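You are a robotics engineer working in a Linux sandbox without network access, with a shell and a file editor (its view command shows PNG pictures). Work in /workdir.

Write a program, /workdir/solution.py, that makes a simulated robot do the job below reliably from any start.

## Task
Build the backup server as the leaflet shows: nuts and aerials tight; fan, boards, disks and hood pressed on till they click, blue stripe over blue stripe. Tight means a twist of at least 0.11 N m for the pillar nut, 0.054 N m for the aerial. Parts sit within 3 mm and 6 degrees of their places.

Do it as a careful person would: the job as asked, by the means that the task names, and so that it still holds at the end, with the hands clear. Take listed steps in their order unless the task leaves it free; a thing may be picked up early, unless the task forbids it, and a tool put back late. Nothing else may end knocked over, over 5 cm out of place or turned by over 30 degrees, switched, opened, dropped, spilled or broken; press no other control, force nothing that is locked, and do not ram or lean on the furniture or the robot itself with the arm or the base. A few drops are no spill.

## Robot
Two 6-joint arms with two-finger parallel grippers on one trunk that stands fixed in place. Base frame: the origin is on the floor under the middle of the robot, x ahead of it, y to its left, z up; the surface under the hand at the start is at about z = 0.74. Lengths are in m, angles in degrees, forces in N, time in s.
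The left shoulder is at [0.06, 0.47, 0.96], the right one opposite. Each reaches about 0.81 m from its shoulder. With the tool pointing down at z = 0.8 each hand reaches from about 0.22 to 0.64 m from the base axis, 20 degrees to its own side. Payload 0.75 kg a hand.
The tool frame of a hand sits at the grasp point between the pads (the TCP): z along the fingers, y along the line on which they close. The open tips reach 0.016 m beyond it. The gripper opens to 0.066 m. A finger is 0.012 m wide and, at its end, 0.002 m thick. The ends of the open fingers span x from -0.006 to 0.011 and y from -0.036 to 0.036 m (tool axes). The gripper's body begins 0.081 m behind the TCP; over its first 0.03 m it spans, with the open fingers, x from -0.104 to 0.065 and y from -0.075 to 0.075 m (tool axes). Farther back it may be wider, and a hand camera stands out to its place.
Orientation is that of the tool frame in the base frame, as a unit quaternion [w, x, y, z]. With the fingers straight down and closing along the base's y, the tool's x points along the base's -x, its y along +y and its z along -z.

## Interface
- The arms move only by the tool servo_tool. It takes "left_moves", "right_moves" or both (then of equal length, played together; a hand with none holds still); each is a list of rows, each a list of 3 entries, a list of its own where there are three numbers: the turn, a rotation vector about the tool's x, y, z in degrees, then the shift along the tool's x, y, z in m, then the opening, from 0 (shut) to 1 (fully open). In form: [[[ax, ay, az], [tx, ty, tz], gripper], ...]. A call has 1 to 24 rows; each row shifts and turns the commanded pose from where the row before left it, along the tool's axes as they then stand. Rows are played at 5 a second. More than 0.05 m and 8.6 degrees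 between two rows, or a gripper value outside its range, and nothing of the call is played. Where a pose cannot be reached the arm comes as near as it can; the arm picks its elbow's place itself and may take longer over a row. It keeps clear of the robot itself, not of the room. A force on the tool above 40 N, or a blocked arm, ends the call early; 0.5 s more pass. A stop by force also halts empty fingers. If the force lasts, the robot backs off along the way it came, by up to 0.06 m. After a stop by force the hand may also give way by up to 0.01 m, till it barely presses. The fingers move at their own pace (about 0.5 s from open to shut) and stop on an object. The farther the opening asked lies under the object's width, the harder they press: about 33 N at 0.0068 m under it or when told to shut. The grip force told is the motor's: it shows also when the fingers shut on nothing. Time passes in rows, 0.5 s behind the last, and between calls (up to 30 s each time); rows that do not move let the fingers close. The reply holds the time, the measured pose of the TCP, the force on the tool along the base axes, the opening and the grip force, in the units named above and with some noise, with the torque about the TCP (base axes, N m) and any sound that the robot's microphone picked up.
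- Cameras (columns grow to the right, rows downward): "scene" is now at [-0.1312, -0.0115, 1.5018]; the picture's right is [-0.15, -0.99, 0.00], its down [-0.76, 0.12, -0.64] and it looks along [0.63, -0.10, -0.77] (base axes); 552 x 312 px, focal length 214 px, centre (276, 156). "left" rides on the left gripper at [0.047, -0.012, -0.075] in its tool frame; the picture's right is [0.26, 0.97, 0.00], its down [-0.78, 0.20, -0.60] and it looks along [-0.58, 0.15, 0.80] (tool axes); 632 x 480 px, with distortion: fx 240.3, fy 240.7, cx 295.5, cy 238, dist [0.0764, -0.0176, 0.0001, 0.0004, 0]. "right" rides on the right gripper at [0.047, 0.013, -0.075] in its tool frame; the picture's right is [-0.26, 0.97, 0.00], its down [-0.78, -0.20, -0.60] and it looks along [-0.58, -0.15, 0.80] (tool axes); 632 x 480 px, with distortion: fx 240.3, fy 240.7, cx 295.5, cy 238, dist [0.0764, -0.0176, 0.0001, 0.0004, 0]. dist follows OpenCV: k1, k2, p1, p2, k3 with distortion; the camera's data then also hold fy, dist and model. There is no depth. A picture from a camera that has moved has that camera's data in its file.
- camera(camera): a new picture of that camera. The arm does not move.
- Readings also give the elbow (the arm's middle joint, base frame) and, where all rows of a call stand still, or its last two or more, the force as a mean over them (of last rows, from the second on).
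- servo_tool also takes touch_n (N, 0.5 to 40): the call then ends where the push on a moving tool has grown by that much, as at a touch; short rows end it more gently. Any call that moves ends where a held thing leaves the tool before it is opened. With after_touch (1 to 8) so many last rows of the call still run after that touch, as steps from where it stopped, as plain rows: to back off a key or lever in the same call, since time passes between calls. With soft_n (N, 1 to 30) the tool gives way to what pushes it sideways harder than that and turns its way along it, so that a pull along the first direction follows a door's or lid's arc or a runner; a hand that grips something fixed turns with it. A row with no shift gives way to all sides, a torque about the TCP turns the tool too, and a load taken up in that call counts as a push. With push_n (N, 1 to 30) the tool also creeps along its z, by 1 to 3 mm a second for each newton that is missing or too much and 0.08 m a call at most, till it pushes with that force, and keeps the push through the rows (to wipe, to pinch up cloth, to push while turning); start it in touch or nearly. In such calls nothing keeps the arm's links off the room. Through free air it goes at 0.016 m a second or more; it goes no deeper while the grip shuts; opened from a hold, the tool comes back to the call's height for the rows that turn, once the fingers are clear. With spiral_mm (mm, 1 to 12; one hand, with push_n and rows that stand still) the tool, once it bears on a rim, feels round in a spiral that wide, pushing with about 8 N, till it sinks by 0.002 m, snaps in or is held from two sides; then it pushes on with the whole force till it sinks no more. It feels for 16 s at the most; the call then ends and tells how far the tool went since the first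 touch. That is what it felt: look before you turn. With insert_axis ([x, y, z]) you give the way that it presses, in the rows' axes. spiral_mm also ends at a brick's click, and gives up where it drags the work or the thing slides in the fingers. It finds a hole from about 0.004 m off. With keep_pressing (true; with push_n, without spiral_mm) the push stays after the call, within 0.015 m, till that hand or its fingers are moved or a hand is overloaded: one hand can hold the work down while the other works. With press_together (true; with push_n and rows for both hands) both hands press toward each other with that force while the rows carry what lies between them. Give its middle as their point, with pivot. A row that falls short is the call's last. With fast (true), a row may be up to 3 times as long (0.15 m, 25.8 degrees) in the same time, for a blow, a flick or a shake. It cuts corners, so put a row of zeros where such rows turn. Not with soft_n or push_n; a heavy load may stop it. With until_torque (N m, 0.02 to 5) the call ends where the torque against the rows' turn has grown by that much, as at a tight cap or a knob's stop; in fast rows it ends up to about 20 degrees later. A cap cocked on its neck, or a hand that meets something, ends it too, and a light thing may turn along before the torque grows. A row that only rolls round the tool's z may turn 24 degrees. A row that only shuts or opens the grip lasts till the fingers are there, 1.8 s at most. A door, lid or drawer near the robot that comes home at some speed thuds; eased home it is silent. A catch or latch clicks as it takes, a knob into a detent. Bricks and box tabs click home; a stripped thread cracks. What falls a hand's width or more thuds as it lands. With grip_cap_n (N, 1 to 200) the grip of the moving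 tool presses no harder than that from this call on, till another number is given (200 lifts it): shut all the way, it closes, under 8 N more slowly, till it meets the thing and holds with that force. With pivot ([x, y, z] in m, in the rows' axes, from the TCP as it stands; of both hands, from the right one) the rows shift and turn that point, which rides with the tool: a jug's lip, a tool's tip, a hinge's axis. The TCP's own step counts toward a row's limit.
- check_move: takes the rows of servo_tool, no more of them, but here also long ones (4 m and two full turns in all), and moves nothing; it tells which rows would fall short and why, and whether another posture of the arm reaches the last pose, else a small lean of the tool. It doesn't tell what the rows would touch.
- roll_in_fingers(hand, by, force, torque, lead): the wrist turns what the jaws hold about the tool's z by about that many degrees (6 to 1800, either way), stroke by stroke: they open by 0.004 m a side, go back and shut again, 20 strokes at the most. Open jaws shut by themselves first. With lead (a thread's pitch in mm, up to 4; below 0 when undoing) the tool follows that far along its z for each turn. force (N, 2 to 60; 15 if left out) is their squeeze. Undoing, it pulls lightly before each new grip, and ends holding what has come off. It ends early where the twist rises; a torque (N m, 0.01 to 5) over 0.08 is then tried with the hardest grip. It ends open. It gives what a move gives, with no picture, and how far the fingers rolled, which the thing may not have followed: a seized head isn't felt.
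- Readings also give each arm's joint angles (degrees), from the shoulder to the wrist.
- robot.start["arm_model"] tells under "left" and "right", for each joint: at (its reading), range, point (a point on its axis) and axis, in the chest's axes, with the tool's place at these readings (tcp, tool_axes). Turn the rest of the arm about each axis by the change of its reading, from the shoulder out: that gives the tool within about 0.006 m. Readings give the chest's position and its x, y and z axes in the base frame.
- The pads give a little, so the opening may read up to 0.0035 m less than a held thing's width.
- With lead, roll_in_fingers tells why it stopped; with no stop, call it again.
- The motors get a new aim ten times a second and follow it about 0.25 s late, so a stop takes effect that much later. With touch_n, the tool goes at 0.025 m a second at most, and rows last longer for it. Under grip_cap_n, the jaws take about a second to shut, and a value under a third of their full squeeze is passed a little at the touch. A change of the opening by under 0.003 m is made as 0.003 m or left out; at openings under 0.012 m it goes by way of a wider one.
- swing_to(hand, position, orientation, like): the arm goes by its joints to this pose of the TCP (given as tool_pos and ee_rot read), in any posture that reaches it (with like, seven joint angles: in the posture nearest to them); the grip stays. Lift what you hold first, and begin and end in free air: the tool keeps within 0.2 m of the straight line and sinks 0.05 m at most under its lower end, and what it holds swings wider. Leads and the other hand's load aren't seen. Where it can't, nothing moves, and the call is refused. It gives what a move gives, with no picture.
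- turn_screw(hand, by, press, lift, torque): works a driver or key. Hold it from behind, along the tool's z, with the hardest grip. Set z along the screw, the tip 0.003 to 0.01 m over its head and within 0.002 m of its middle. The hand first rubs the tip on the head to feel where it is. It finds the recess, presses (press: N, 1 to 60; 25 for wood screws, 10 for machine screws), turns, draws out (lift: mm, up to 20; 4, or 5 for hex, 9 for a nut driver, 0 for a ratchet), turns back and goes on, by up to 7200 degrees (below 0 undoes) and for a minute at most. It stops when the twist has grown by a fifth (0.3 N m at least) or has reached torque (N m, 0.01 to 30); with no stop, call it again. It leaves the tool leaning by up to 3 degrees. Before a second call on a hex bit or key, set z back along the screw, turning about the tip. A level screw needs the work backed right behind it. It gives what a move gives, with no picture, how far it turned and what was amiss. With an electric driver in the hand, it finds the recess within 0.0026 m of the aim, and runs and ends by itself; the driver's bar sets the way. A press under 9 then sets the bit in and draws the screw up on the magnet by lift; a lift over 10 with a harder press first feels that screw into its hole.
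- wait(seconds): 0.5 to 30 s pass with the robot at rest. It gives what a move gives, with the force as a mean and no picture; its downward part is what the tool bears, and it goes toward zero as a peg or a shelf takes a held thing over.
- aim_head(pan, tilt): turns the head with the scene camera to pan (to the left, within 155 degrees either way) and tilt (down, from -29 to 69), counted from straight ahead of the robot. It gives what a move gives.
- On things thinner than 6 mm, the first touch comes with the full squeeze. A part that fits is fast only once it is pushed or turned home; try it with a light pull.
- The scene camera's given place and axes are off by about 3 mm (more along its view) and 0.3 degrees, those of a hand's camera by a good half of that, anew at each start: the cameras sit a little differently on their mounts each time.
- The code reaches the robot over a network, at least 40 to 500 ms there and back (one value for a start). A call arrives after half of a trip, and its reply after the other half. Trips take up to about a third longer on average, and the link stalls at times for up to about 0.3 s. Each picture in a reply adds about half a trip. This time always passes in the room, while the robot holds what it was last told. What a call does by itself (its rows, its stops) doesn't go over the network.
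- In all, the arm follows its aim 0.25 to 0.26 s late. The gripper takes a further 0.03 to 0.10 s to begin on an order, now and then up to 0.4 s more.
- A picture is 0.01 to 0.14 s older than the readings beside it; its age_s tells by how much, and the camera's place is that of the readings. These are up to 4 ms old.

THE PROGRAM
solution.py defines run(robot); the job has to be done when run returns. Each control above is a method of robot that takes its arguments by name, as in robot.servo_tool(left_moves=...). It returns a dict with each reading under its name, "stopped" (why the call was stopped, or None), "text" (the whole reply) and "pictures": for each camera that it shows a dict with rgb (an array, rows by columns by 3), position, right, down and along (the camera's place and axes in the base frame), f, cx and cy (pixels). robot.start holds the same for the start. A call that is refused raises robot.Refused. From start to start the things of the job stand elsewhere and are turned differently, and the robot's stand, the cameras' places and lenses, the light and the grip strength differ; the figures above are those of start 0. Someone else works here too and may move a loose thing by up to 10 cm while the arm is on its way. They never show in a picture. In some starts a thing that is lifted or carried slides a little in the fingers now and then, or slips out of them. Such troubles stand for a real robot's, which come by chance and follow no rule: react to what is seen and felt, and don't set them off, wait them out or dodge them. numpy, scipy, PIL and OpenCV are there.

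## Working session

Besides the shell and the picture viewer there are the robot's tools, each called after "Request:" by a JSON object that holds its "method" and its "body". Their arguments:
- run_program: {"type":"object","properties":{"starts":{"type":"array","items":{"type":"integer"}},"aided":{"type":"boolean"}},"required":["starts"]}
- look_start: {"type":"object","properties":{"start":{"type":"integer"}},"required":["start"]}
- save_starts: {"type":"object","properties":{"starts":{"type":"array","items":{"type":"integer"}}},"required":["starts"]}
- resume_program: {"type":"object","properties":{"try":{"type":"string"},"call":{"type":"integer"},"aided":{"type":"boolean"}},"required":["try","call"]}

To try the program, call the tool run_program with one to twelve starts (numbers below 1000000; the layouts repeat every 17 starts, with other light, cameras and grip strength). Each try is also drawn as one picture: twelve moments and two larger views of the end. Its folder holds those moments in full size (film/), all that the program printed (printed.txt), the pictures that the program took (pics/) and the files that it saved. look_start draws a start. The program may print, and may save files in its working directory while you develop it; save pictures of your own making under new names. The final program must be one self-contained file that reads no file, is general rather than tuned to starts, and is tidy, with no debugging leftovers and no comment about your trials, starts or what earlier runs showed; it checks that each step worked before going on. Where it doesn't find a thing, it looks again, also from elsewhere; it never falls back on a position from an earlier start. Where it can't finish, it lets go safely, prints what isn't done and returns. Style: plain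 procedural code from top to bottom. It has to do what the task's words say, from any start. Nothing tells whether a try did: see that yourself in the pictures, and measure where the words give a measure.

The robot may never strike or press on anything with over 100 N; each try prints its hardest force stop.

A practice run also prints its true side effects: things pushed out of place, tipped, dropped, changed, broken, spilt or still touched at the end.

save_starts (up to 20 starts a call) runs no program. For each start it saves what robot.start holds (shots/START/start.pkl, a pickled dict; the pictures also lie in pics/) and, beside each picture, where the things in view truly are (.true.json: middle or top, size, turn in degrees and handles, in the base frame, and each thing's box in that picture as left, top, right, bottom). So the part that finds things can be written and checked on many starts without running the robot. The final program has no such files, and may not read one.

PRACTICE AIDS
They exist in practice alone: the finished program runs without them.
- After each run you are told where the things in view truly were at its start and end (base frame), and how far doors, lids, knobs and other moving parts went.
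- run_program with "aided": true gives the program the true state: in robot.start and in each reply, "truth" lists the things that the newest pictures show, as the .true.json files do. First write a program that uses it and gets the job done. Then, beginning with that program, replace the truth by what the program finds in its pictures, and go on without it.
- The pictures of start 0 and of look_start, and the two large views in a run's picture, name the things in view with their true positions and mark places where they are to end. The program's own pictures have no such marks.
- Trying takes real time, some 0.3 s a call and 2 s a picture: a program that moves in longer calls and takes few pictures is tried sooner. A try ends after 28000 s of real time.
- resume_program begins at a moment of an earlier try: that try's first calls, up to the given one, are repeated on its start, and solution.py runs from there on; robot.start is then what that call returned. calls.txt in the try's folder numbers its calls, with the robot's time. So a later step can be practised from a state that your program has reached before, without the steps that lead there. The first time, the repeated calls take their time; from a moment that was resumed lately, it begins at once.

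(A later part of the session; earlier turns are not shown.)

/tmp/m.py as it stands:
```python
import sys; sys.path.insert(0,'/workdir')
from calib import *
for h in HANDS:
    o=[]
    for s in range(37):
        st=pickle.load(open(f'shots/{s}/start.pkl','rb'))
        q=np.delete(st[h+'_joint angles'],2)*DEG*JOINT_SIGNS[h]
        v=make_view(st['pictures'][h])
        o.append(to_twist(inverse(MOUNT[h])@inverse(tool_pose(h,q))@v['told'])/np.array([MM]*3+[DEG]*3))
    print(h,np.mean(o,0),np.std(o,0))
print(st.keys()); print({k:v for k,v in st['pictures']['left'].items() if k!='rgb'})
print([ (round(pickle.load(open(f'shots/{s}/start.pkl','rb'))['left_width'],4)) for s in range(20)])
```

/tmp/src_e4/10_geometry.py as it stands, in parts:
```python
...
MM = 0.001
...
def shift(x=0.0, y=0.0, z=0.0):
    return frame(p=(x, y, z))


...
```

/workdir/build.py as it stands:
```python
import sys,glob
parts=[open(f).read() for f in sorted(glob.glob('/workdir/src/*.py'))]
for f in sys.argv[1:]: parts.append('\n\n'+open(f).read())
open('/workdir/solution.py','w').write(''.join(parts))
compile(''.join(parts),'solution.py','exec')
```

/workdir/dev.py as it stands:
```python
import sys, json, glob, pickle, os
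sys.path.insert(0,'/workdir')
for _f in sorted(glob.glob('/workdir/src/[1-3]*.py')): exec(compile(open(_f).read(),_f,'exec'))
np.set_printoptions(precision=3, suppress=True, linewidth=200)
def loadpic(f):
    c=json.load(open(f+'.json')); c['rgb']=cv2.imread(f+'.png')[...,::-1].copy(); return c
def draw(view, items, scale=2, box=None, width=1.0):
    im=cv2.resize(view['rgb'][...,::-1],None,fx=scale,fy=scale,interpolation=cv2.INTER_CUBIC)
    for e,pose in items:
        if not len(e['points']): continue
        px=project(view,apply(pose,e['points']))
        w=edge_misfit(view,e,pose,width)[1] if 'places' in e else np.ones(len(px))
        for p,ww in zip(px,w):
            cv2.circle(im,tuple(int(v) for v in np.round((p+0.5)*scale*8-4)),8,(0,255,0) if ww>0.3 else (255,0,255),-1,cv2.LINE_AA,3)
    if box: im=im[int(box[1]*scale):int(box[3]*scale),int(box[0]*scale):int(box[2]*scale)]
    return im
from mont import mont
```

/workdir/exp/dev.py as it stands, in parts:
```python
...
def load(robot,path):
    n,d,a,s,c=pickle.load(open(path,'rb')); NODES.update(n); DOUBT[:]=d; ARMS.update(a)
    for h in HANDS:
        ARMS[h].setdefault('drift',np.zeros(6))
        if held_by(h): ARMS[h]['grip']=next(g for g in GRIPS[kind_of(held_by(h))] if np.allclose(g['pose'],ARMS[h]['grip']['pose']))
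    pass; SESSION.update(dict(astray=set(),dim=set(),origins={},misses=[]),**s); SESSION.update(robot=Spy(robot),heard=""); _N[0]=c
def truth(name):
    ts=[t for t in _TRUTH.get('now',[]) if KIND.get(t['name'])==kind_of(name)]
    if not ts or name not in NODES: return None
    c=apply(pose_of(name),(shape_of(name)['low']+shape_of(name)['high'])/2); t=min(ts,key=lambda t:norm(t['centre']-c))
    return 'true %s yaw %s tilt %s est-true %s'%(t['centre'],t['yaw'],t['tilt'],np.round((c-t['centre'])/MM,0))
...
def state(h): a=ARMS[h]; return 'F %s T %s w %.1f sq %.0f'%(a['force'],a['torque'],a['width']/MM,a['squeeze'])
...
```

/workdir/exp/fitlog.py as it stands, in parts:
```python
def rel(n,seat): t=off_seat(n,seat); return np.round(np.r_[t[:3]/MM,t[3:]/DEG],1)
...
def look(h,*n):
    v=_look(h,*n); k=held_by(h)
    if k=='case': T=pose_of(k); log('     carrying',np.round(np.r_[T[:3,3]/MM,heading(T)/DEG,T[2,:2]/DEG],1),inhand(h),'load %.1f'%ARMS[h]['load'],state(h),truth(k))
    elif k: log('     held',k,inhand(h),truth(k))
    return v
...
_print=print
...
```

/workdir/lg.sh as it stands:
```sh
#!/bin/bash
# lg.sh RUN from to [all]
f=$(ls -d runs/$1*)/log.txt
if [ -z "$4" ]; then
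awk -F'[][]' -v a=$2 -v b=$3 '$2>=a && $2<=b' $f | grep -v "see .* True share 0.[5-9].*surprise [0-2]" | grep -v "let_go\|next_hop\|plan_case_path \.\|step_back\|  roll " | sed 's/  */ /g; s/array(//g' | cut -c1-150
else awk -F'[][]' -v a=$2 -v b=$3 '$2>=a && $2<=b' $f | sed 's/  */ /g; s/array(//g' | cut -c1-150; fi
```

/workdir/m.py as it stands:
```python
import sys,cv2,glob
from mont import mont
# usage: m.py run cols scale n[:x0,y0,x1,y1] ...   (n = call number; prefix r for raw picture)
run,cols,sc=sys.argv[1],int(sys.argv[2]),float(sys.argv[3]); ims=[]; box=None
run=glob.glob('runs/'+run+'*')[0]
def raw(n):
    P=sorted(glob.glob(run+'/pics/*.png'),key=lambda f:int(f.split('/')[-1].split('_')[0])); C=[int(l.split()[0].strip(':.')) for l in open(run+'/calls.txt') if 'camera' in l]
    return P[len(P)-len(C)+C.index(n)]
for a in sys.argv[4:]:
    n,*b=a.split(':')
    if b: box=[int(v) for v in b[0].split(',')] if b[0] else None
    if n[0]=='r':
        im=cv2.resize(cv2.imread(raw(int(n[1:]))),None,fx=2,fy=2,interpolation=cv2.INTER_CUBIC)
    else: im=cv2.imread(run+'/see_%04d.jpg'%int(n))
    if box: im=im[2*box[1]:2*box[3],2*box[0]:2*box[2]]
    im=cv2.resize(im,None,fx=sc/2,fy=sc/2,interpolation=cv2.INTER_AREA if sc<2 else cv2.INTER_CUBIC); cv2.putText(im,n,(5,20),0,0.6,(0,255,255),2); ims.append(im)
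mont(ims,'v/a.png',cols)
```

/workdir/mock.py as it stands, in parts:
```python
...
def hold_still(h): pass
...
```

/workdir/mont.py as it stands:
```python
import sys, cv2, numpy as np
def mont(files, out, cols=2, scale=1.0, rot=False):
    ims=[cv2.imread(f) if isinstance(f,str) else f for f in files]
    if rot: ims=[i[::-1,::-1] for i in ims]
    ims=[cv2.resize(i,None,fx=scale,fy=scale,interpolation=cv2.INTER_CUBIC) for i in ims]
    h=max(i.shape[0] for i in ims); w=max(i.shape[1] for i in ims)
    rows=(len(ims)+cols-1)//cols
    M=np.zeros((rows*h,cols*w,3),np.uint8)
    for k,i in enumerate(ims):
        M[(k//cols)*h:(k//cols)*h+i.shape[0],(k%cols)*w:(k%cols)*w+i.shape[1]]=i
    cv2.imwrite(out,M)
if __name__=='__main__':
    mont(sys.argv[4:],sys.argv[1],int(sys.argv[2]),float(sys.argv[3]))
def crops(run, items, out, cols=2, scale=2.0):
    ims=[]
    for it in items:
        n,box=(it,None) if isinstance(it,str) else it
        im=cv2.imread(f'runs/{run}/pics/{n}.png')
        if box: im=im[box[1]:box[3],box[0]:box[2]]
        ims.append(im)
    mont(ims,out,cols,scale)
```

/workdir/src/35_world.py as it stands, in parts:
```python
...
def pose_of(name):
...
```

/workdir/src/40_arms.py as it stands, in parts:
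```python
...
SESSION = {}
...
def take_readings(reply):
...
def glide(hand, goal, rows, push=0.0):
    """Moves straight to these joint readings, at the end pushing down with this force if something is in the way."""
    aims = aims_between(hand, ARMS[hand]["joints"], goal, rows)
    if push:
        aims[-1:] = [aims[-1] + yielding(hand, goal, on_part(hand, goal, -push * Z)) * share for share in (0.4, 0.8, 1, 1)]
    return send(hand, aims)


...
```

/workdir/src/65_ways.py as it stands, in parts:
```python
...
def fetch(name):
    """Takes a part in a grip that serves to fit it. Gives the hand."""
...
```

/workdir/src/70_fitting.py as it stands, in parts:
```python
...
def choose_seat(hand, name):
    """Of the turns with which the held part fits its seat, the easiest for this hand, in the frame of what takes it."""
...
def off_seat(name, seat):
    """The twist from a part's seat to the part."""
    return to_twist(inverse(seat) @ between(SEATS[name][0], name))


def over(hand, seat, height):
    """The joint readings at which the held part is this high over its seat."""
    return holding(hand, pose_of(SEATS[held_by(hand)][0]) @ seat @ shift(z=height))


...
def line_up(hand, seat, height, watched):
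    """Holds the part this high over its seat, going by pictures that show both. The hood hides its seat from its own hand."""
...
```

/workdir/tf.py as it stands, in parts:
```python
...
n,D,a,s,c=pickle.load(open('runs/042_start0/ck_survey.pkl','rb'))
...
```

```bash
cd /workdir; for s in 71 72 69 74; do echo == $s; a=$(grep "BUILT hood" runs/055_start$s/log.txt | tr -d '[' | cut -d']' -f1); ./lg.sh 055_start$s $a 600 | grep -v "take_again\|CHECK\|line_up done\|see case\|pick done\|start_thread done" | cut -c1-135 | head -48; done
```

```text
== 71
[181] BUILT hood True calls 42 real 49 true [0.463, 0.022, 0.802] yaw 73.0 tilt 0 est-true [-0. 3. -2.]
[181] pick right aerial 1 [ 338 -188 754 -81 0] lean 0 w 14 at [ 0. 0. 16.]
[193] see aerial 1 True share 0.49 n 42 surprise 1.9 [ 1.2 -0. 0.1 0.5 -0.5 -0. ]
[193] held aerial 1 [ 0.4 0.1 -0.2 0.5 0.3 0. ] true [0.336, -0.19, 0.826] yaw -82.0 tilt 1 est-true [ 1. 2. -1.]
[193] line_up right [-75 52 89 -45 0] 0.0118 False
[196] held aerial 1 [ 0.5 0.2 -0.2 0.5 0.1 0. ] true [0.389, -0.034, 0.92] yaw 28.0 tilt 1 est-true [1. 3. 1.]
[198] held aerial 1 [ 0.5 0.2 -0.2 0.5 0.1 0. ] true [0.39, -0.033, 0.895] yaw 28.0 tilt 1 est-true [2. 3. 1.]
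[200] push to 5.3 2N -> [-0. -0.7 5.1] [-0.1 0. -0.3] F [ 2.4 1. 10.6] T [-0.02 0.29 0.03] w 12.6 sq 33
[202] push to 3.3 2N -> [ 0. -0.5 5.2] [ 0.1 -0.3 -0.2] F [-3.5 -4.2 5.8] T [ 0.06 -0.04 0. ] w 12.6 sq 33
[204] push to 3.3 2N -> [ 0.5 -0.6 5.1] [-0.1 -0.4 -0.1] F [ 4.1 2.3 10.3] T [-0.14 0.06 -0.07] w 12.6 sq 34
[206] push to 3.3 2N -> [-0.2 -0.5 5.3] [ 0.1 -0.4 -0.2] F [-3.6 -3.2 6. ] T [ 0.05 -0.09 -0.04] w 12.6 sq 33
[207] line_up right [-75 52 89 -45 0] 0.0118 False
[210] held aerial 1 [ 0.4 0.2 -0.8 0.5 0.3 0. ] true [0.39, -0.033, 0.922] yaw 27.0 tilt 0 est-true [1. 2. 0.]
[212] held aerial 1 [ 0.5 0.2 -1. 0.5 0.2 0. ] true [0.39, -0.034, 0.893] yaw 27.0 tilt 0 est-true [1. 2. 1.]
[216] push to 5.3 2N -> [ 1.1 -1. 8.7] [-0.2 -0.2 -0.3] F [-2.4 -5.8 5.7] T [-0.1 0.09 0.01] w 12.6 sq 33
[218] push to 5.2 2N -> [-0.2 -0.8 5.5] [ 0.1 -0.3 -0.1] F [1.8 1.1 7.6] T [-0.03 0.07 0.05] w 12.6 sq 32
[218] start_thread right [-75 51 91 -45 0]
[219] push to 3.4 0N -> [-0.3 -0.6 5.5] [ 0. 0. -0.1] F [-5.7 -6.8 0.5] T [ 0.08 -0.02 -0.06] w 12.6 sq 33
[262] BUILT aerial 1 True calls 81 real 79 true [0.389, -0.034, 0.882] yaw -141.0 tilt 0 est-true [ 0. 2. -2.]
[262] pick right aerial 2 [ 345 -232 754 -66 0] lean -40 w 14 at [ 0. 0. 14.]
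[273] held aerial 2 [-0.4 -0.1 0.3 -0.2 1.1 0.2] true [0.341, -0.234, 0.827] yaw -83.0 tilt 0 est-true [1. 3. 0.]
[273] line_up right [75 52 89 15 0] 0.0118 False
[277] held aerial 2 [-0.3 -0.1 0.1 -0.1 1.6 0.1] true [0.434, 0.111, 0.919] yaw 77.0 tilt 1 est-true [-1. 2. 1.]
[279] see aerial 2 True share 0.66 n 64 surprise 4.7 [-0.9 0.1 -1.4 -0.1 0.2 0. ]
[279] held aerial 2 [ 1.1 0. 0.5 -0.1 1.8 0.1] true [0.432, 0.11, 0.889] yaw 77.0 tilt 1 est-true [-0. 2. -0.]
[282] push to 5.3 2N -> [-0.7 4.4 8.5] [-0. -0.2 0.4] F [0.8 0.9 0.8] T [ 0.11 -0.01 -0.08] w 12.8 sq 33
[284] push to 5.0 2N -> [ 1.9 -0.7 8.5] [-0. -0.6 0.2] F [2.5 2. 6.6] T [-0.04 0.11 0.02] w 12.8 sq 33
[286] push to 5.0 2N -> [-0.9 0.9 8.5] [-0.1 -0.2 0.4] F [ 4.9 5.4 -0.4] T [ 0.08 0.01 -0.05] w 12.8 sq 33
[288] push to 5.0 2N -> [ 1.2 -0.1 8.6] [ 0.1 -0.4 0.2] F [-5.6 -3.7 5.6] T [ 0.14 -0.02 -0.01] w 12.8 sq 32
[289] line_up right [75 52 89 15 0] 0.0118 False
[292] see aerial 2 True share 0.75 n 62 surprise 3.1 [ 0.3 0. -0.8 0.2 1. -0. ]
[292] held aerial 2 [ 0.9 -0.1 1.5 -0.2 2.8 0.2] true [0.434, 0.111, 0.924] yaw 77.0 tilt 0 est-true [-1. 3. -0.]
[294] held aerial 2 [ 0.8 -0.1 1.8 -0.3 3.2 0.3] true [0.433, 0.111, 0.893] yaw 77.0 tilt 0 est-true [-0. 3. -1.]
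[296] push to 5.3 2N -> [-1. 4.3 8. ] [-0.1 0. 0.3] F [-1.2 -2.7 -0.4] T [ 0.06 -0.07 0.01] w 12.8 sq 34
[298] push to 4.5 2N -> [0.4 0. 8.1] [ 0. -0.4 0.2] F [4.4 6.4 1.3] T [ 0.05 -0.05 -0.03] w 12.8 sq 33
[300] push to 4.6 2N -> [-2.3 -1.3 6.5] [-0.1 -0.2 0.2] F [ 5.2 5.5 -0.7] T [-0.02 -0.01 0. ] w 12.8 sq 33
[302] push to 4.6 2N -> [ 3. -1.2 8.1] [-0.1 -0.5 -0.1] F [-0.4 -0.7 5.7] T [-0.05 0.12 0.01] w 12.8 sq 33
[303] line_up right [75 52 89 15 0] 0.0118 False
[306] held aerial 2 [ 0.7 -0.1 1.8 -0.4 3.5 0.3] true [0.433, 0.113, 0.925] yaw 78.0 tilt 1 est-true [-0. 3. -1.]
[308] held aerial 2 [ 0.8 -0.1 1.8 -0.4 3.6 0.3] true [0.434, 0.11, 0.895] yaw 78.0 tilt 1 est-true [-1. 4. -1.]
[313] push to 5.3 2N -> [-0.7 2.9 7.8] [-0.2 -0.3 0.2] F [ 3.6 1.8 -1.4] T [ 0.09 -0.04 -0.03] w 12.8 sq 33
[315] push to 4.3 2N -> [-3. -0.1 6.4] [-0.1 -0. 0.1] F [ 0.5 0.7 -1. ] T [ 0.14 -0.05 -0.1 ] w 12.8 sq 33
[317] push to 4.3 2N -> [ 0.6 -2.3 7.9] [-0. -0.6 -0.1] F [-3. -3.2 5.6] T [-0.05 0.09 0.05] w 12.8 sq 33
[319] push to 4.4 2N -> [2.7 0.1 8. ] [-0.2 -0.4 -0.4] F [-3.4 -4.3 5.1] T [-0.06 0.06 0.02] w 12.8 sq 33
[320] line_up right [75 52 89 15 0] 0.0118 False
[323] held aerial 2 [ 0.7 -0.1 1.7 -0.4 3.8 0.3] true [0.433, 0.11, 0.923] yaw 78.0 tilt 1 est-true [-0. 4. -0.]
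[325] held aerial 2 [ 0.7 -0.1 1.8 -0.4 3.8 0.3] true [0.433, 0.11, 0.895] yaw 78.0 tilt 1 est-true [-0. 4. -1.]
[328] push to 5.3 2N -> [-1.3 3.9 7.8] [-0.2 -0.3 0.4] F [ 3.7 3. -1.1] T [ 0.07 -0.07 -0.01] w 12.8 sq 33
== 72
[91] BUILT hood True calls 35 real 38 true [0.485, 0.081, 0.802] yaw 42.0 tilt 0 est-true [ 4. 4. -2.]
[91] pick right aerial 1 [ 359 -124 754 -58 0] lean -20 w 14 at [ 0. 0. 14.]
[102] see aerial 1 True share 0.47 n 31 surprise 1.7 [ 0.2 -0. -0.7 0.6 0.2 -0. ]
[102] held aerial 1 [-0.1 0.2 0.7 0.5 -0.3 0.2] true [0.355, -0.124, 0.827] yaw -89.0 tilt 0 est-true [ 4. 3. -1.]
[102] line_up right [-75 52 89 0 0] 0.0118 False
[106] see aerial 1 True share 0.49 n 31 surprise 0.5 [-0. -0.1 0. -0. -0.1 -0. ]
[106] held aerial 1 [-0.1 0.2 0.6 0.5 -0.3 0.2] true [0.396, 0.071, 0.922] yaw 12.0 tilt 1 est-true [ 5. 3. -2.]
[108] held aerial 1 [-0.1 0.2 0.7 0.5 -0.3 0.2] true [0.396, 0.071, 0.902] yaw 12.0 tilt 1 est-true [ 4. 3. -2.]
[111] push to 5.3 2N -> [-0.9 0.5 2.8] [-0.2 0.6 -0.4] F [0.3 0.3 9.5] T [-0.05 0.03 -0.03] w 12.5 sq 33
[113] push to 3.3 2N -> [-0.5 0.3 2.8] [ 0.2 -0. -0.1] F [-1. 2.4 9.6] T [-0.16 0.13 0.03] w 12.5 sq 33
[113] start_thread right [-75 52 89 0 0]
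[114] push to 3.4 0N -> [-0.5 0.5 2.9] [ 0.2 -0. -0.1] F [-3. -3.7 3. ] T [ 0.02 0.07 -0.05] w 12.5 sq 33
[117] pick left aerial 1 [399 73 840 43 0] lean 0 w 14 at [ 0. 0. 16.]
[191] BUILT aerial 1 True calls 100 real 104 true [0.388, 0.077, 0.882] yaw -69.0 tilt 0 est-true [ 4. 4. -2.]
[191] pick right aerial 2 [ 360 -168 754 -88 0] lean 0 w 14 at [ 0. 0. 16.]
[204] held aerial 2 [-0.1 -0. -1.4 -0.2 1.3 -0. ] true [0.355, -0.171, 0.826] yaw -89.0 tilt 0 est-true [ 5. 4. -0.]
[204] put right [296 -30 740 0 0]
[207] held aerial 2 [-0.1 -0. -1.6 -0.3 1.5 -0. ] true [0.294, -0.032, 0.812] yaw 0.0 tilt 1 est-true [ 3. 2. -0.]
[213] put done 10s F [ 1.6 0.4 -2.7] T [0.09 0.01 0. ] w 31.5 sq 0
[213] pick left aerial 2 [295 -29 740 0 0] lean 0 w 14 at [ 0. 0. 16.]
[230] held aerial 2 [ 0.4 0.1 -1.5 0.2 1.3 0. ] true [0.292, -0.032, 0.812] yaw 0.0 tilt 0 est-true [ 3. 2. -0.]
[230] line_up left [ 75 52 89 -105 0] 0.0118 False
[236] see hood True share 0.55 n 318 surprise 4.6 [-1.9 4. 0.8 -0. 0.3 -1.9]
[236] held aerial 2 [ 0.5 0. -1.5 0.2 1.3 0. ] true [0.506, 0.173, 0.918] yaw -66.0 tilt 0 est-true [2. 3. 1.]
[238] held aerial 2 [ 0.5 0. -1.7 0.3 1.4 0. ] true [0.505, 0.174, 0.892] yaw -67.0 tilt 1 est-true [3. 4. 0.]
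[241] push to 5.3 2N -> [ 3.4 -2.9 9.3] [ 0.3 -0.5 -0.5] F [-7.5 3.6 5.6] T [0.01 0. 0.01] w 12.5 sq 33
[243] push to 5.8 2N -> [ 0.2 -0.6 5.5] [ 0.1 -0.1 -0. ] F [-3.7 2.1 3.1] T [-0.18 -0.18 -0.05] w 12.5 sq 32
[243] start_thread left [ 75 51 91 -105 0]
[244] push to 3.4 0N -> [ 0.1 -0.7 5.5] [ 0.1 -0.1 0.1] F [-5.1 4.5 0.5] T [-0.03 -0.06 -0.01] w 12.5 sq 33
[288] BUILT aerial 2 True calls 97 real 117 true [0.502, 0.177, 0.882] yaw 129.0 tilt 0 est-true [ 2. 4. -2.]
== 69
[148] see hood True share 0.59 n 321 surprise 5.7 [ 1. -3.6 1.5 -0.5 -0.1 0.1]
[148] BUILT hood True calls 38 real 45 true [0.457, -0.03, 0.802] yaw 90.0 tilt 0 est-true [ 3. 2. -2.]
[148] pick right aerial 1 [ 324 -213 754 -98 0] lean 0 w 14 at [ 0. 0. 16.]
[153] see nut 1 True share 0.48 n 29 surprise 0.8 [ 0. -0.6 0.7 -0.3 0.3 0. ]
[159] held aerial 1 [ 0. -0.1 -1.9 -0.6 0.9 0. ] true [0.32, -0.214, 0.826] yaw -98.0 tilt 0 est-true [5. 1. 1.]
[159] line_up right [-75 52 89 -75 0] 0.0118 False
[163] see aerial 1 True share 0.48 n 33 surprise 1.7 [ 0.1 -0.1 0.2 0. -0.5 0. ]
[163] see hood True share 0.51 n 315 surprise 3.2 [ 0.6 -2.3 2.7 -1.1 -0.5 0. ]
[163] held aerial 1 [-0.1 -0.1 -2. -0.6 1.3 0. ] true [0.405, -0.105, 0.92] yaw 15.0 tilt 0 est-true [4. 1. 0.]
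[165] see aerial 1 True share 0.40 n 33 surprise 0.8 [ 0. -0. -0. -0. -0.3 0. ]
[165] held aerial 1 [-0.2 -0. -2. -0.6 1.5 0. ] true [0.405, -0.105, 0.894] yaw 15.0 tilt 0 est-true [4. 1. 0.]
[167] push to 5.3 2N -> [ 0.8 -0.7 8.7] [-0.2 0.1 -0. ] F [-5.6 -7.9 6.3] T [ 0. -0.01 -0.03] w 12.5 sq 33
[169] push to 5.2 2N -> [-0.4 -0.4 5.3] [ 0.1 -0.1 -0.2] F [2.4 3.4 9.4] T [-0.23 0.14 -0.03] w 12.5 sq 33
[169] start_thread right [-75 52 91 -75 0]
[170] push to 3.4 0N -> [-0.4 -0.4 5.3] [ 0. -0. -0.] F [-1.1 -1.7 1.7] T [-0.07 0.04 -0.05] w 12.5 sq 33
[216] BUILT aerial 1 True calls 68 real 67 true [0.403, -0.107, 0.882] yaw -157.0 tilt 0 est-true [ 4. 2. -2.]
[216] pick right aerial 2 [ 318 -257 754 -83 0] lean -20 w 14 at [ 0. 0. 14.]
[221] see peg holder True share 0.47 n 188 surprise 1.3 [ 0.4 -0.7 0.9 -0. -0.1 -0.1]
[221] see nut 1 True share 0.48 n 45 surprise 1.6 [ 0.1 0.6 0.4 -0.3 0.3 0. ]
[227] held aerial 2 [ 0. 0.1 -0.7 0.2 -0.5 0.1] true [0.312, -0.259, 0.826] yaw -99.0 tilt 0 est-true [ 5. 2. -1.]
[227] line_up right [ 75 52 89 -60 0] 0.0118 False
[231] see aerial 2 True share 0.44 n 31 surprise 1.3 [-0.1 -0. -0.2 0.1 -0. -0. ]
[231] see hood True share 0.77 n 590 surprise 3.8 [-1.6 2.2 1.2 0.6 -0.2 -1.4]
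[231] held aerial 2 [-0.1 0.1 -0.6 0.3 -0.4 0.1] true [0.401, 0.044, 0.919] yaw 16.0 tilt 1 est-true [4. 1. 0.]
[233] see aerial 2 True share 0.48 n 32 surprise 0.7 [-0. -0. -0.1 0. -0.2 -0. ]
[233] held aerial 2 [-0.2 0.1 -0.5 0.4 -0.3 0.1] true [0.404, 0.042, 0.894] yaw 15.0 tilt 1 est-true [ 3. 2. -0.]
[235] push to 5.3 2N -> [4.7 2.2 7.5] [ 0.1 -0.2 0. ] F [-2.4 -4.6 2.9] T [-0.04 -0.02 0. ] w 12.5 sq 33
[237] push to 4.0 2N -> [ 2.1 -0.3 7.5] [ 0. -0.4 0.3] F [-3. -3. 4.2] T [ 0.08 -0.06 0.04] w 12.5 sq 33
[239] push to 4.0 2N -> [-0.5 1.4 3.6] [-0. -0.1 0.2] F [0.2 0.9 3.4] T [-0.1 0.18 0. ] w 12.5 sq 33
[239] start_thread right [ 74 53 90 -60 0]
[240] push to 3.4 0N -> [-0.5 1.5 3.6] [-0.1 0. 0.2] F [-3.1 -4.5 0.9] T [ 0.03 0.05 -0.01] w 12.5 sq 33
[243] pick left aerial 2 [405 45 841 90 1] lean 0 w 14 at [ 0. 0. 16.]
[252] see aerial 2 True share 0.61 n 128 surprise 3.0 [ 0.4 -0. 0.9 -0.1 0.3 -0. ]
[303] BUILT aerial 2 True calls 87 real 90 true [0.397, 0.048, 0.882] yaw -129.0 tilt 0 est-true [ 4. 1. -2.]
== 74
[159] see hood True share 0.87 n 625 surprise 3.2 [-0.5 1.5 1.4 0.4 0.1 -0.2]
[159] BUILT hood True calls 35 real 44 true [0.398, 0.001, 0.802] yaw -91.0 tilt 0 est-true [ 1. -3. -2.]
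[159] pick right aerial 1 [ 216 -157 754 176 0] lean -30 w 14 at [ 0. 0. 14.]
[169] held aerial 1 [ 0. 0.1 1.1 0.4 -0.1 0.2] true [0.217, -0.154, 0.827] yaw -94.0 tilt 0 est-true [ 0. -1. -1.]
[169] line_up right [-75 52 89 120 0] 0.0118 False
[174] held aerial 1 [-0.2 0.1 1.5 0.2 -0.1 0.1] true [0.454, 0.076, 0.922] yaw 119.0 tilt 0 est-true [ 1. -5. -2.]
[176] held aerial 1 [-0.2 0.1 1.5 0.2 -0.1 0.1] true [0.452, 0.077, 0.897] yaw 119.0 tilt 0 est-true [ 2. -5. -2.]
[183] push to 5.3 2N -> [-3.5 -1.5 6.8] [-0.1 -0.1 -0.3] F [-4.3 -8.7 1.6] T [ 0.1 -0.06 -0.03] w 12.4 sq 33
[185] push to 3.3 2N -> [0.2 1. 5.9] [ 0. -0.4 -0.1] F [-2.2 -3.3 5.2] T [ 0.08 -0.16 -0.02] w 12.4 sq 33
[187] push to 3.3 2N -> [-0.1 -1.2 2.2] [-0.2 -0.2 -0. ] F [1.5 1.3 4.5] T [-0.07 0.17 0.04] w 12.6 sq 33
[187] start_thread right [-75 51 89 120 0]
[188] push to 3.4 0N -> [ 0.1 -1.2 2.1] [-0.2 -0. -0. ] F [-6.3 -9.7 0.4] T [ 0.11 -0.16 -0.02] w 12.6 sq 33
[191] pick left aerial 1 [453 71 840 -91 0] lean 0 w 14 at [ 0. 0. 16.]
[254] BUILT aerial 1 True calls 95 real 106 true [0.448, 0.081, 0.882] yaw -22.0 tilt 0 est-true [ 2. -5. -2.]
[254] pick right aerial 2 [ 212 -201 754 161 0] lean -20 w 14 at [ 0. 0. 14.]
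[268] held aerial 2 [ 1.5 0.2 1.5 0.6 -0.1 0.2] true [0.214, -0.2, 0.826] yaw -94.0 tilt 1 est-true [-1. -1. -1.]
[268] line_up right [ 75 52 89 120 0] 0.0118 False
[272] held aerial 2 [ 1.5 0.3 1.5 0.5 -0.1 0.2] true [0.452, -0.068, 0.923] yaw 136.0 tilt 1 est-true [ 2. -5. -0.]
[274] held aerial 2 [ 1.5 0.3 1.5 0.5 -0.1 0.2] true [0.451, -0.067, 0.896] yaw 136.0 tilt 1 est-true [ 1. -5. -1.]
[278] push to 5.3 2N -> [-4.5 -0.5 7.6] [ 0.2 -0.3 -0. ] F [-2.7 -4. 2.9] T [ 0.04 -0.03 0.06] w 12.6 sq 33
[280] push to 4.1 2N -> [ 0.3 -0.6 3.9] [ 0.2 -0.1 -0.2] F [-1.3 -1.8 3.2] T [ 0.25 -0.11 0.01] w 12.4 sq 33
[280] start_thread right [ 75 51 90 120 0]
[281] push to 3.4 0N -> [ 0.3 -0.6 4. ] [ 0.3 0.2 -0.2] F [-4. -5.7 1.6] T [-0.02 0.08 -0.1 ] w 12.4 sq 33
[284] pick right aerial 2 [450 -73 840 -90 0] lean 0 w 14 at [ 0. 0. 16.]
[290] see aerial 2 True share 0.59 n 133 surprise 3.4 [ 0.4 -0. 1. -0. 0.4 -0. ]
[347] BUILT aerial 2 True calls 93 real 106 true [0.446, -0.071, 0.882] yaw -16.0 tilt 0 est-true [ 0. -4. -2.]
```

```bash
cd /workdir && cat > exp/e_spi.py <<'E'
def spiral(hand,w,n):
    axis=(pose_of(hand)[:3,:3].T@-Z).tolist()
    rep=take_readings(SESSION['robot'].servo_tool(**{hand+'_moves':[[[0,0,0],[0,0,0],0.0]]*2},push_n=n,spiral_mm=w,insert_axis=axis))
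    return rep
def run(robot):
    load(robot,'/workdir/runs/055_start71/ck_done_aerial_1.pkl')
    name='aerial 2'; hand=fetch(name); seat=choose_seat(hand,name)
    for k,(dx,dy,w) in enumerate([(0,0,5),(0,0,8),(-2.5,-1,5),(0,2,8),(-2,-4,8),(-5,0,8)]):
        aim=seat@shift(dx*MM,dy*MM)
        line_up(hand,aim,11*MM,False); a=rel(name,seat); t0=take_readings(SESSION['robot'].wait(seconds=0.5))['clock']
        rep=spiral(hand,w,4)
        _print(k,w,a[:3],'->',rel(name,seat),state(hand),'t %.1f'%(rep['clock']-t0)); _print('   ',[l for l in rep['text'].splitlines() if ':' not in l[:28] or 'spiral' in l or 'stopped' in l])
        hold_still(hand); glide(hand,over(hand,seat@shift(*off_seat(name,seat)[:2]),14*MM),4); look(hand,'hood'); _print('   ',truth('hood'),truth(name))
E
python3 build.py exp/dev.py exp/fitlog.py exp/e_spi.py
```

```text
(no output)
```

Request:
{"method": "resume_program", "body": {"try": "055_start71", "call": 262, "aided": true}}

```text
start 71: the program ran to its end; ended at 567 s after 83 calls; force stops 0; side effects: server aerial1 is still touched; picture: runs/056_start71/film.png
truly, at the start (base frame, m): server case middle [0.547, 0.045, 0.757], turned -92.0 degrees; processor middle [0.318, -0.053, 0.764], turned -82.0 degrees; heat sink middle [0.342, 0.106, 0.753], turned -90.0 degrees; pillar nut middle [0.394, 0.161, 0.747], turned -158.0 degrees; pillar nut middle [0.382, -0.191, 0.747], turned 4.0 degrees; cooling fan middle [0.413, -0.054, 0.746], turned -97.0 degrees; memory module middle [0.431, 0.277, 0.769], turned -95.0 degrees; memory module middle [0.427, 0.233, 0.769], turned -95.0 degrees; wireless card middle [0.366, 0.261, 0.77], turned -95.0 degrees; hard disk middle [0.547, 0.266, 0.789],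 turned -95.0 degrees; hard disk middle [0.543, 0.223, 0.789], turned -95.0 degrees; server hood middle [0.544, -0.185, 0.792], turned -5.0 degrees; aerial middle [0.338, -0.189, 0.796], turned -82.0 degrees; aerial middle [0.344, -0.234, 0.796], turned -82.0 degrees; slotted holder middle [0.478, 0.251, 0.754], turned -95.0 degrees; peg holder middle [0.331, -0.14, 0.751], turned -82.0 degrees
truly, at the end (base frame, m): server case middle [0.451, 0.022, 0.757], turned 74.0 degrees; processor middle [0.318, -0.054, 0.764], turned -82.0 degrees; heat sink middle [0.342, 0.106, 0.753], turned -90.0 degrees; pillar nut middle [0.394, 0.161, 0.747], turned -158.0 degrees; cooling fan middle [0.32, 0.029, 0.746], turned -90.0 degrees; memory module middle [0.431, 0.277, 0.769], turned -95.0 degrees; memory module middle [0.427, 0.233, 0.769], turned -95.0 degrees; wireless card middle [0.366, 0.261, 0.77], turned -95.0 degrees; hard disk middle [0.547, 0.266, 0.789], turned -95.0 degrees; hard disk middle [0.543, 0.223, 0.789], turned -95.0 degrees; server hood middle [0.451, 0.022, 0.802], turned 74.0 degrees; aerial middle [0.38, -0.035, 0.882], turned 28.0 degrees; aerial middle [0.424, 0.11, 0.894], turned 80.0 degrees; slotted holder middle [0.478, 0.251, 0.754], turned -95.0 degrees; peg holder middle [0.329, -0.14, 0.751], turned -82.0 degrees; webcam middle [0.425, 0.425, 0.749], turned -6.0 degrees
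truly, parts that move: brown pizza box left front ear turns from 90 (shut) to 0 (open) degrees: -0 at the start, -0 to -0 on the way, -0 at the end; brown pizza box inner wall turns from 90 (shut) to 0 (open) degrees: -0 at the start, -0 to -0 on the way, -0 at the end
 -1.]
1 8 [ 0.6  0.2 10.4] -> [ 9.7 -3.2  0.9 -0.6 -1.1 -0.5] F [-0.9 -0.1 -0.2] T [ 0.   -0.05 -0.04] w 12.8 sq 33 t 7.4
    ["right joints allow a turn about the tool's z of: [220.0, -120.0]", 'the right tool went since the first touch: [0.0015, 0.0057, -0.0069]', 'stopped in row 2 (right hand): it sank and bears again, or is held from two sides; the commanded pose is now the measured one']
    true [0.46, 0.021, 0.802] yaw 73.0 tilt 0 est-true [ 1.  4. -1.] true [0.435, 0.119, 0.895] yaw 78.0 tilt 0 est-true [-0.  3. -1.]
2 5 [-2.5 -0.7 10.6] -> [-2.4  2.   3.6  0.3 -0.8 -0.8] F [-3.7 -2.1 -2.5] T [0.11 0.02 0.02] w 12.8 sq 33 t 9.3
    ["right joints allow a turn about the tool's z of: [230.0, -120.0]", 'the right tool went since the first touch: [-0.0044, -0.0026, -0.004]', 'stopped in row 2 (right hand): it sank and bears again, or is held from two sides; the commanded pose is now the measured one']
    true [0.457, 0.02, 0.802] yaw 75.0 tilt 0 est-true [ 0.  4. -1.] true [0.429, 0.109, 0.893] yaw 78.0 tilt 1 est-true [-1.  3. -1.]
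3 8 [-0.4  1.4 11.3] -> [ 7.6 -4.4  0.9 -1.3 -2.  -0.8] F [-0.6 -2.5  0.5] T [ 0.07 -0.02 -0.02] w 12.8 sq 33 t 8.3
    ["right joints allow a turn about the tool's z of: [230.0, -110.0]", 'the right tool went since the first touch: [0.003, 0.0042, -0.0071]', 'stopped in row 2 (right hand): it sank and bears again, or is held from two sides; the commanded pose is now the measured one']
    true [0.457, 0.02, 0.802] yaw 75.0 tilt 0 est-true [ 0.  4. -1.] true [0.43, 0.116, 0.894] yaw 80.0 tilt 1 est-true [-0.  3. -1.]
4 8 [-3.  -3.2 11. ] -> [ 1.3 -9.5  0.9 -1.1 -1.6 -0.3] F [-3.2 -3.7  1. ] T [ 0.06 -0.07 -0.01] w 12.8 sq 33 t 3.9
    ["right joints allow a turn about the tool's z of: [230.0, -110.0]", 'the right tool went since the first touch: [0.0018, -0.0006, -0.0069]', 'stopped in row 2 (right hand): it sank and bears again, or is held from two sides; the commanded pose is now the measured one']
    true [0.457, 0.02, 0.802] yaw 75.0 tilt 0 est-true [ 0.  4. -1.] true [0.438, 0.11, 0.893] yaw 80.0 tilt 1 est-true [ 0.  4. -1.]
5 8 [-4.6  0.  10.8] -> [ 2.1  1.3  3.5 -0.1 -1.4  0.7] F [-5.9 -7.   2.7] T [ 0.21  0.03 -0.03] w 12.8 sq 33 t 18.0
    ["right joints allow a turn about the tool's z of: [230.0, -110.0]", 'the right tool went since the first touch: [-0.0012, 0.0033, -0.0002]']
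    true [0.451, 0.022, 0.802] yaw 74.0 tilt 0 est-true [ 6.  2. -1.] true [0.424, 0.11, 0.893] yaw 80.0 tilt 0 est-true [-0.  4. -1.]
```

```bash
cd /workdir && ./lg.sh 055_start71 326 460 | grep "push\|line_up r\|pick r\|pick l\|put \|start_thread r\|start_thread l" | cut -c1-100; python3 m.py 055_start71 2 0.7 277 279 292 294; cat pushes.py
```

```text
[328] push to 5.3 2N -> [-1.3 3.9 7.8] [-0.2 -0.3 0.4] F [ 3.7 3. -1.1] T [ 0.07 -0.07 -0.01] w 12.8
[330] push to 4.3 2N -> [-0.1 0.4 7.8] [-0.1 -0.4 0.1] F [ 4.3 6.7 -0.1] T [ 0.03 0.12 -0.04] w 12.8
[332] push to 4.3 2N -> [ 3.7 -1.6 7.6] [ 0. -0.8 -0.1] F [-1.2 -0.8 5.4] T [ 0.04 0.05 -0.08] w 12.
[334] push to 4.3 2N -> [-1.4 4.1 7.8] [-0.1 -0.3 0.2] F [ 3.9 4.6 -0.1] T [ 0.05 0.01 -0.07] w 12.8
[336] put right [308 174 740 75 0]
[346] put done 13s F [ 3.3 6.9 -3. ] T [ 0.09 -0.07 0.03] w 27.7 sq 0
[346] pick left aerial 2 [308 175 740 75 0] lean 0 w 14 at [ 0. 0. 16.]
[368] push to 5.3 2N -> [-0.3 -1.4 5.5] [-0.1 0. -0.2] F [-6.5 5.1 5.1] T [-0.04 -0.15 -0.01] w 12.8
[370] push to 3.3 2N -> [-0.5 -0.7 5.7] [ 0.2 -0.2 0. ] F [ 0.6 -0.4 8.7] T [-0.01 0.11 0.07] w 12.8
[372] push to 3.3 2N -> [-0.3 -0.5 5.6] [ 0.3 -0.4 0. ] F [ 0.5 -3. 10.6] T [ 0.19 0.12 -0.02] w 12.
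[374] push to 3.3 2N -> [-0.7 -0.3 5.6] [ 0.2 -0.3 0.1] F [1. 0.7 9. ] T [0.02 0.04 0.03] w 12.8 sq 
[384] push to 5.3 2N -> [-0.5 -1.2 5.6] [-0.2 0.1 -0.4] F [-6.7 3.9 3.9] T [ 0. -0.02 0.11] w 12.8 s
[386] push to 3.3 2N -> [-0.2 -0.7 5.5] [ 0.2 -0.3 0.1] F [ 0.5 -2.2 8.4] T [ 0.03 0.02 -0.04] w 12.
[388] push to 3.3 2N -> [-0.1 -0.5 5.8] [ 0.5 -0.7 -0. ] F [ 3.6 -5.4 -1.4] T [-0.18 -0.18 -0.03] w 
[390] push to 3.3 2N -> [-0.5 -0.8 5.5] [ 0.3 -0.2 -0.1] F [-0.8 0.4 7.1] T [ 0.01 -0.03 -0.07] w 12
[398] push to 5.3 2N -> [-0.4 -1.4 5.5] [-0.3 -0.1 -0.4] F [-4.9 3.7 4.2] T [ 0.06 0.07 -0.01] w 12.
[400] push to 3.3 2N -> [-0.4 -0.8 5.5] [ 0.5 -0.7 0. ] F [ 7.3 -6.8 -0.4] T [ 0.04 0. -0.04] w 12.8
[402] push to 3.3 2N -> [-0.4 -0.6 7.1] [ 0.7 -1. 0.1] F [ 7.3 -4.8 0. ] T [-0.09 -0.07 0.03] w 12.8
[404] push to 3.6 2N -> [-0.2 -0.4 5.5] [ 0.4 -0.2 0. ] F [ 3.5 -1.3 9.2] T [0.09 0.14 0.05] w 12.8 
[412] push to 5.3 2N -> [-0.4 -1. 5.6] [-0.1 0. -0.3] F [ 1.7 -1.7 9.4] T [0.26 0.18 0.01] w 12.8 sq
[414] push to 3.3 2N -> [-0.3 0.2 6.1] [ 0.7 -1. 0.1] F [ 4.8 -4.4 -1.5] T [-0.15 -0.17 0.08] w 12.8
[416] push to 3.3 2N -> [-0.4 1.4 5.9] [ 0.5 -0.7 0.4] F [ 3.9 -2.4 -1.5] T [-0.17 -0.09 -0.05] w 12
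[418] push to 3.3 2N -> [-0.1 0.6 5.6] [ 0. -0. 0.2] F [-4.6 2.8 6.4] T [0.21 0.16 0.02] w 12.8 sq 3
[420] put left [344 162 740 0 0]
[432] put done 17s F [ 1.1 0.7 -2.3] T [-0.01 -0.11 0.03] w 31.6 sq 0
[432] pick left aerial 2 [344 161 740 0 0] lean 0 w 14 at [ 0. 0. 16.]
[454] push to 5.3 2N -> [-0.9 0.5 8.9] [-0.4 0.4 0.3] F [ 1.2 -0.2 9.9] T [0.02 0.05 0. ] w 12.8 sq 
[456] push to 5.4 2N -> [-0.5 -1.2 5.2] [-0.1 0.1 0.3] F [ 1.5 -1.5 7.2] T [0.17 0.13 0.02] w 12.8 s
[456] start_thread left [74 51 91 30 0]
[457] push to 3.4 0N -> [-0.6 -1.1 5.3] [-0.1 0.1 0.4] F [-5.6 4.7 4.3] T [0.1 0. 0.05] w 12.8 sq 33
import sys,re,glob
kind=sys.argv[1]
for pat in sys.argv[2:]:
  for f in sorted(glob.glob('runs/%s*/log.txt'%pat)):
    cur=None; out=[]
    for l in open(f):
        m=re.match(r'\[(\d+)\] pick \w+ ([a-z ]+?)( \d)? \[',l)
        if m:
            if out and cur and cur.startswith(kind): print(f[5:-8],cur,' '.join(out))
            cur=m.group(2)+(m.group(3) or ''); out=[]; n=m.group(1); cur+='@'+n
        m=re.search(r'push to ([-\d.]+) (\d+)N -> \[(.*?)\]',l)
        if m:
            v=[float(x) for x in m.group(3).split()]; out.append('%sN(%.1f,%.1f|%.1f)'%(m.group(2),*v))
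        if 'line_up l' in l or 'line_up r' in l: out.append('L')
        if 'square_up l' in l or 'square_up r' in l: out.append('SQ')
        if 'snap' in l or 'click' in l and 'PRINT' not in l: out.append('*')
    if out and cur and cur.startswith(kind): print(f[5:-8],cur,' '.join(out))
```

View /workdir/v/a.png

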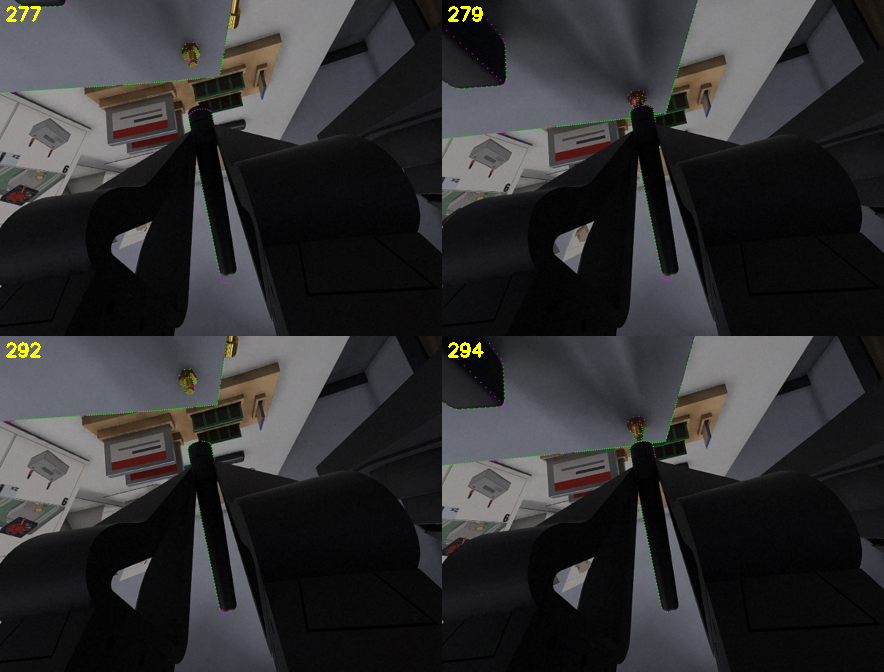

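```bash
cd /workdir && python3 pushes.py nut 050 054 | cut -c1-230 | sed 's/2N//g'; python3 pushes.py hood 054 055 | cut -c1-250| sed 's/2N//g'
```

```text
050_start61 nut 1@282 L (-0.3,-3.1|6.8) (-0.0,-0.6|4.0) 0N(-0.1,-0.6|4.0)
050_start62 nut 1@157 L (-1.0,4.3|7.3) (0.2,0.8|4.7) 0N(0.3,0.8|4.6)
050_start62 nut 2@272 L (-1.6,5.1|8.7) (0.6,2.2|5.9) 0N(0.6,2.2|5.9)
050_start63 nut 1@144 L (2.7,-3.2|7.8) (0.2,-0.4|5.1) 0N(0.0,-0.2|5.2)
050_start63 nut 2@353 L (0.4,-0.9|7.4) (0.3,-1.2|7.2) (0.2,-5.6|9.9) (-0.9,-0.6|9.8) L (0.6,-0.6|6.9) (0.2,-1.2|6.7) (0.5,-0.3|6.9) (-0.1,-1.1|7.1) L (1.5,-1.8|9.5) (-0.9,0.3|9.5) (-1.5,1.8|9.8) (0.2,-1.0|6
050_start63 nut 2@416 L (-2.5,-0.8|9.0) (-0.2,-1.1|6.3) 0N(-0.2,-0.8|6.2)
050_start64 nut 1@136 L (4.2,-2.7|7.4) (-0.2,-0.0|4.5) 0N(-0.5,0.2|4.7)
050_start64 nut 2@283 L (3.5,-0.5|7.1) (0.0,-0.4|4.1) 0N(-0.0,-0.3|4.1)
050_start65 nut 1@187 L (1.4,5.4|7.3) (1.3,1.2|7.1) (1.0,2.3|6.9) (0.5,-0.5|4.4) 0N(0.3,-0.6|4.5)
050_start65 nut 2@289 L (-0.5,2.9|8.5) (0.1,2.2|8.6) (0.2,-0.3|5.7) 0N(0.3,-0.3|5.6)
050_start66 nut 1@194 L (-0.9,3.9|6.6) (-1.4,-1.0|3.8) 0N(-1.5,-1.0|3.8)
050_start66 nut 2@285 L (-0.9,-1.4|7.8) (-0.2,-0.6|5.8) (-0.6,0.3|6.1) (1.5,-2.1|8.6) L (-2.2,-0.8|8.2) (-0.0,-0.3|8.2) (0.3,-1.7|5.5) 0N(0.2,-1.6|5.5)
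050_start67 nut 1@181 L (4.6,-2.2|8.4) (-0.5,-1.7|5.7) 0N(-0.6,-1.5|5.6)
050_start67 nut 2@297 L (-0.2,-1.2|5.9) (0.1,-0.8|6.0) (1.5,0.8|8.6) (-0.1,-0.7|5.9) 0N(-0.2,-0.8|6.0)
054_start68 nut 1@206 L (-0.3,-0.3|5.6) (-1.3,2.1|8.2) (-0.2,0.1|5.3) 0N(-0.3,0.1|5.4)
054_start68 nut 2@355 L (-1.8,-5.3|9.4) (-0.7,-2.2|9.3) (-1.5,-0.2|6.7) 0N(-1.4,-0.3|6.8)
054_start69 nut 1@217 L (1.8,4.3|8.6) (1.2,1.2|8.3) (-0.7,-0.0|5.5) 0N(-0.6,0.0|5.5)
054_start69 nut 2@350 L (4.1,-1.8|6.7) (0.6,-0.6|4.0) 0N(0.5,-0.4|4.0)
054_start70 nut 1@202 L (2.4,-5.1|7.4) (0.0,-0.3|4.5) 0N(0.1,-0.2|4.5)
054_start70 nut 2@305 L (2.8,-2.0|5.9) (0.0,0.9|3.3) 0N(0.0,0.9|3.3)
054_start71 nut 1@233 L (-2.6,5.0|2.4) (0.1,-1.2|5.2) (1.3,1.6|8.1) (0.2,0.6|8.0) L (1.1,4.2|6.5) (-0.7,-1.1|3.7) 0N(-0.7,-1.1|3.7)
054_start71 nut 2@351 L (3.9,-0.8|5.9) (1.9,-1.2|6.0) (0.2,0.6|3.3) 0N(0.2,0.7|3.3)
054_start72 nut 1@159 L (-0.7,-2.2|7.1) (-0.1,-1.1|4.7) 0N(-0.1,-1.0|4.8)
054_start72 nut 2@288 L (-0.9,-3.2|7.6) (0.1,-0.0|5.0) 0N(0.1,0.0|4.9)
054_start78 nut 1@182 L (-0.3,1.1|5.3) (0.1,0.6|5.5) (0.5,1.4|5.7) (0.2,0.9|5.6) L (-0.5,0.8|6.0) (0.3,0.5|5.9) (0.0,0.5|5.9) (0.2,0.2|5.8) L (1.5,2.1|6.9) (1.5,0.1|7.5) (-1.1,-2.5|7.7) (1.7,0.5|5.3) 0N(1.6
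054_start78 nut 2@352 L (0.2,2.5|7.9) (-0.1,1.1|5.8) 0N(-0.2,1.0|5.8)
054_start79 nut 1@175 L (1.4,5.1|7.3) (0.5,0.0|4.6) 0N(0.4,0.1|4.6)
054_start80 nut 1@154 L (2.2,-2.8|8.5) (-0.6,-0.9|5.5) 0N(-0.7,-0.8|5.6)
054_start80 nut 2@298 L (3.5,-3.0|6.6) (-0.5,0.6|3.7) 0N(-0.6,0.6|4.1)
054_start68 hood@640 L 0N(-0.4,0.7|7.2) 3N(-0.9,-0.3|1.9) 9N(-0.9,-0.4|1.7) 14N(-1.0,-0.4|1.7) 19N(-1.0,-0.4|1.6) * 24N(-1.1,0.3|0.6)
054_start69 hood@610 L 0N(-1.3,-0.1|6.8) 3N(-0.3,0.4|1.9) 9N(-0.3,0.4|1.7) 14N(-0.3,0.2|1.7) 19N(-0.5,0.5|1.6) 24N(-1.4,-0.1|1.6) * 29N(-0.5,0.9|0.5)
054_start70 hood@814 L 0N(-0.0,0.5|10.7) 3N(-0.8,0.8|3.4) 9N(-0.4,0.8|1.9) 14N(-0.6,0.5|1.9) * 19N(-0.7,0.7|1.1)
054_start71 hood@671 L 0N(-0.2,-0.3|7.6) 3N(0.1,-0.0|1.8) 9N(0.2,0.6|1.9) 14N(-0.8,0.2|1.6) 19N(-0.7,0.3|1.3) 24N(-2.2,0.0|1.6) * 29N(-1.0,1.0|0.4)
054_start72 hood@573 L 0N(-1.0,-1.6|6.4) 3N(0.8,-2.6|2.2) 9N(0.0,-2.3|2.2) 14N(-1.3,-1.7|2.2) 19N(-0.7,-1.8|2.0) * 24N(-1.0,-2.8|1.5)
054_start80 hood@651 L 0N(0.9,-0.3|10.6) 3N(0.4,0.5|3.1) 9N(0.5,-1.0|2.1) 14N(0.4,-0.8|1.9) 19N(0.2,-0.9|1.6) * 24N(-0.7,-0.6|0.6)
055_start69 hood@110 L 0N(0.6,-2.3|10.5) 3N(0.2,-1.7|3.2) 9N(1.0,-2.1|2.6) 14N(1.3,-2.4|2.5) 19N(1.0,-2.5|2.5) * 24N(0.3,-1.8|1.4)
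055_start71 hood@139 L 0N(-0.6,0.5|6.0) 3N(0.9,0.5|2.6) 9N(0.8,0.3|2.5) 14N(0.8,0.4|2.5) 19N(0.6,0.4|2.4) * 24N(0.2,0.8|1.5)
055_start72 hood@56 L 0N(-0.5,-0.3|7.3) 3N(0.6,0.0|2.3) 9N(0.8,0.1|2.1) 14N(-1.2,-0.0|2.4) 19N(-0.8,-0.6|2.0) * 24N(-1.5,-0.5|1.3)
055_start74 hood@124 L 0N(-0.5,-0.1|9.3) 3N(-0.1,-0.4|2.7) 9N(-1.0,-0.1|2.3) 14N(-0.7,0.1|2.3) 19N(-0.8,0.0|2.0) * 24N(-0.6,-0.5|0.9)
```

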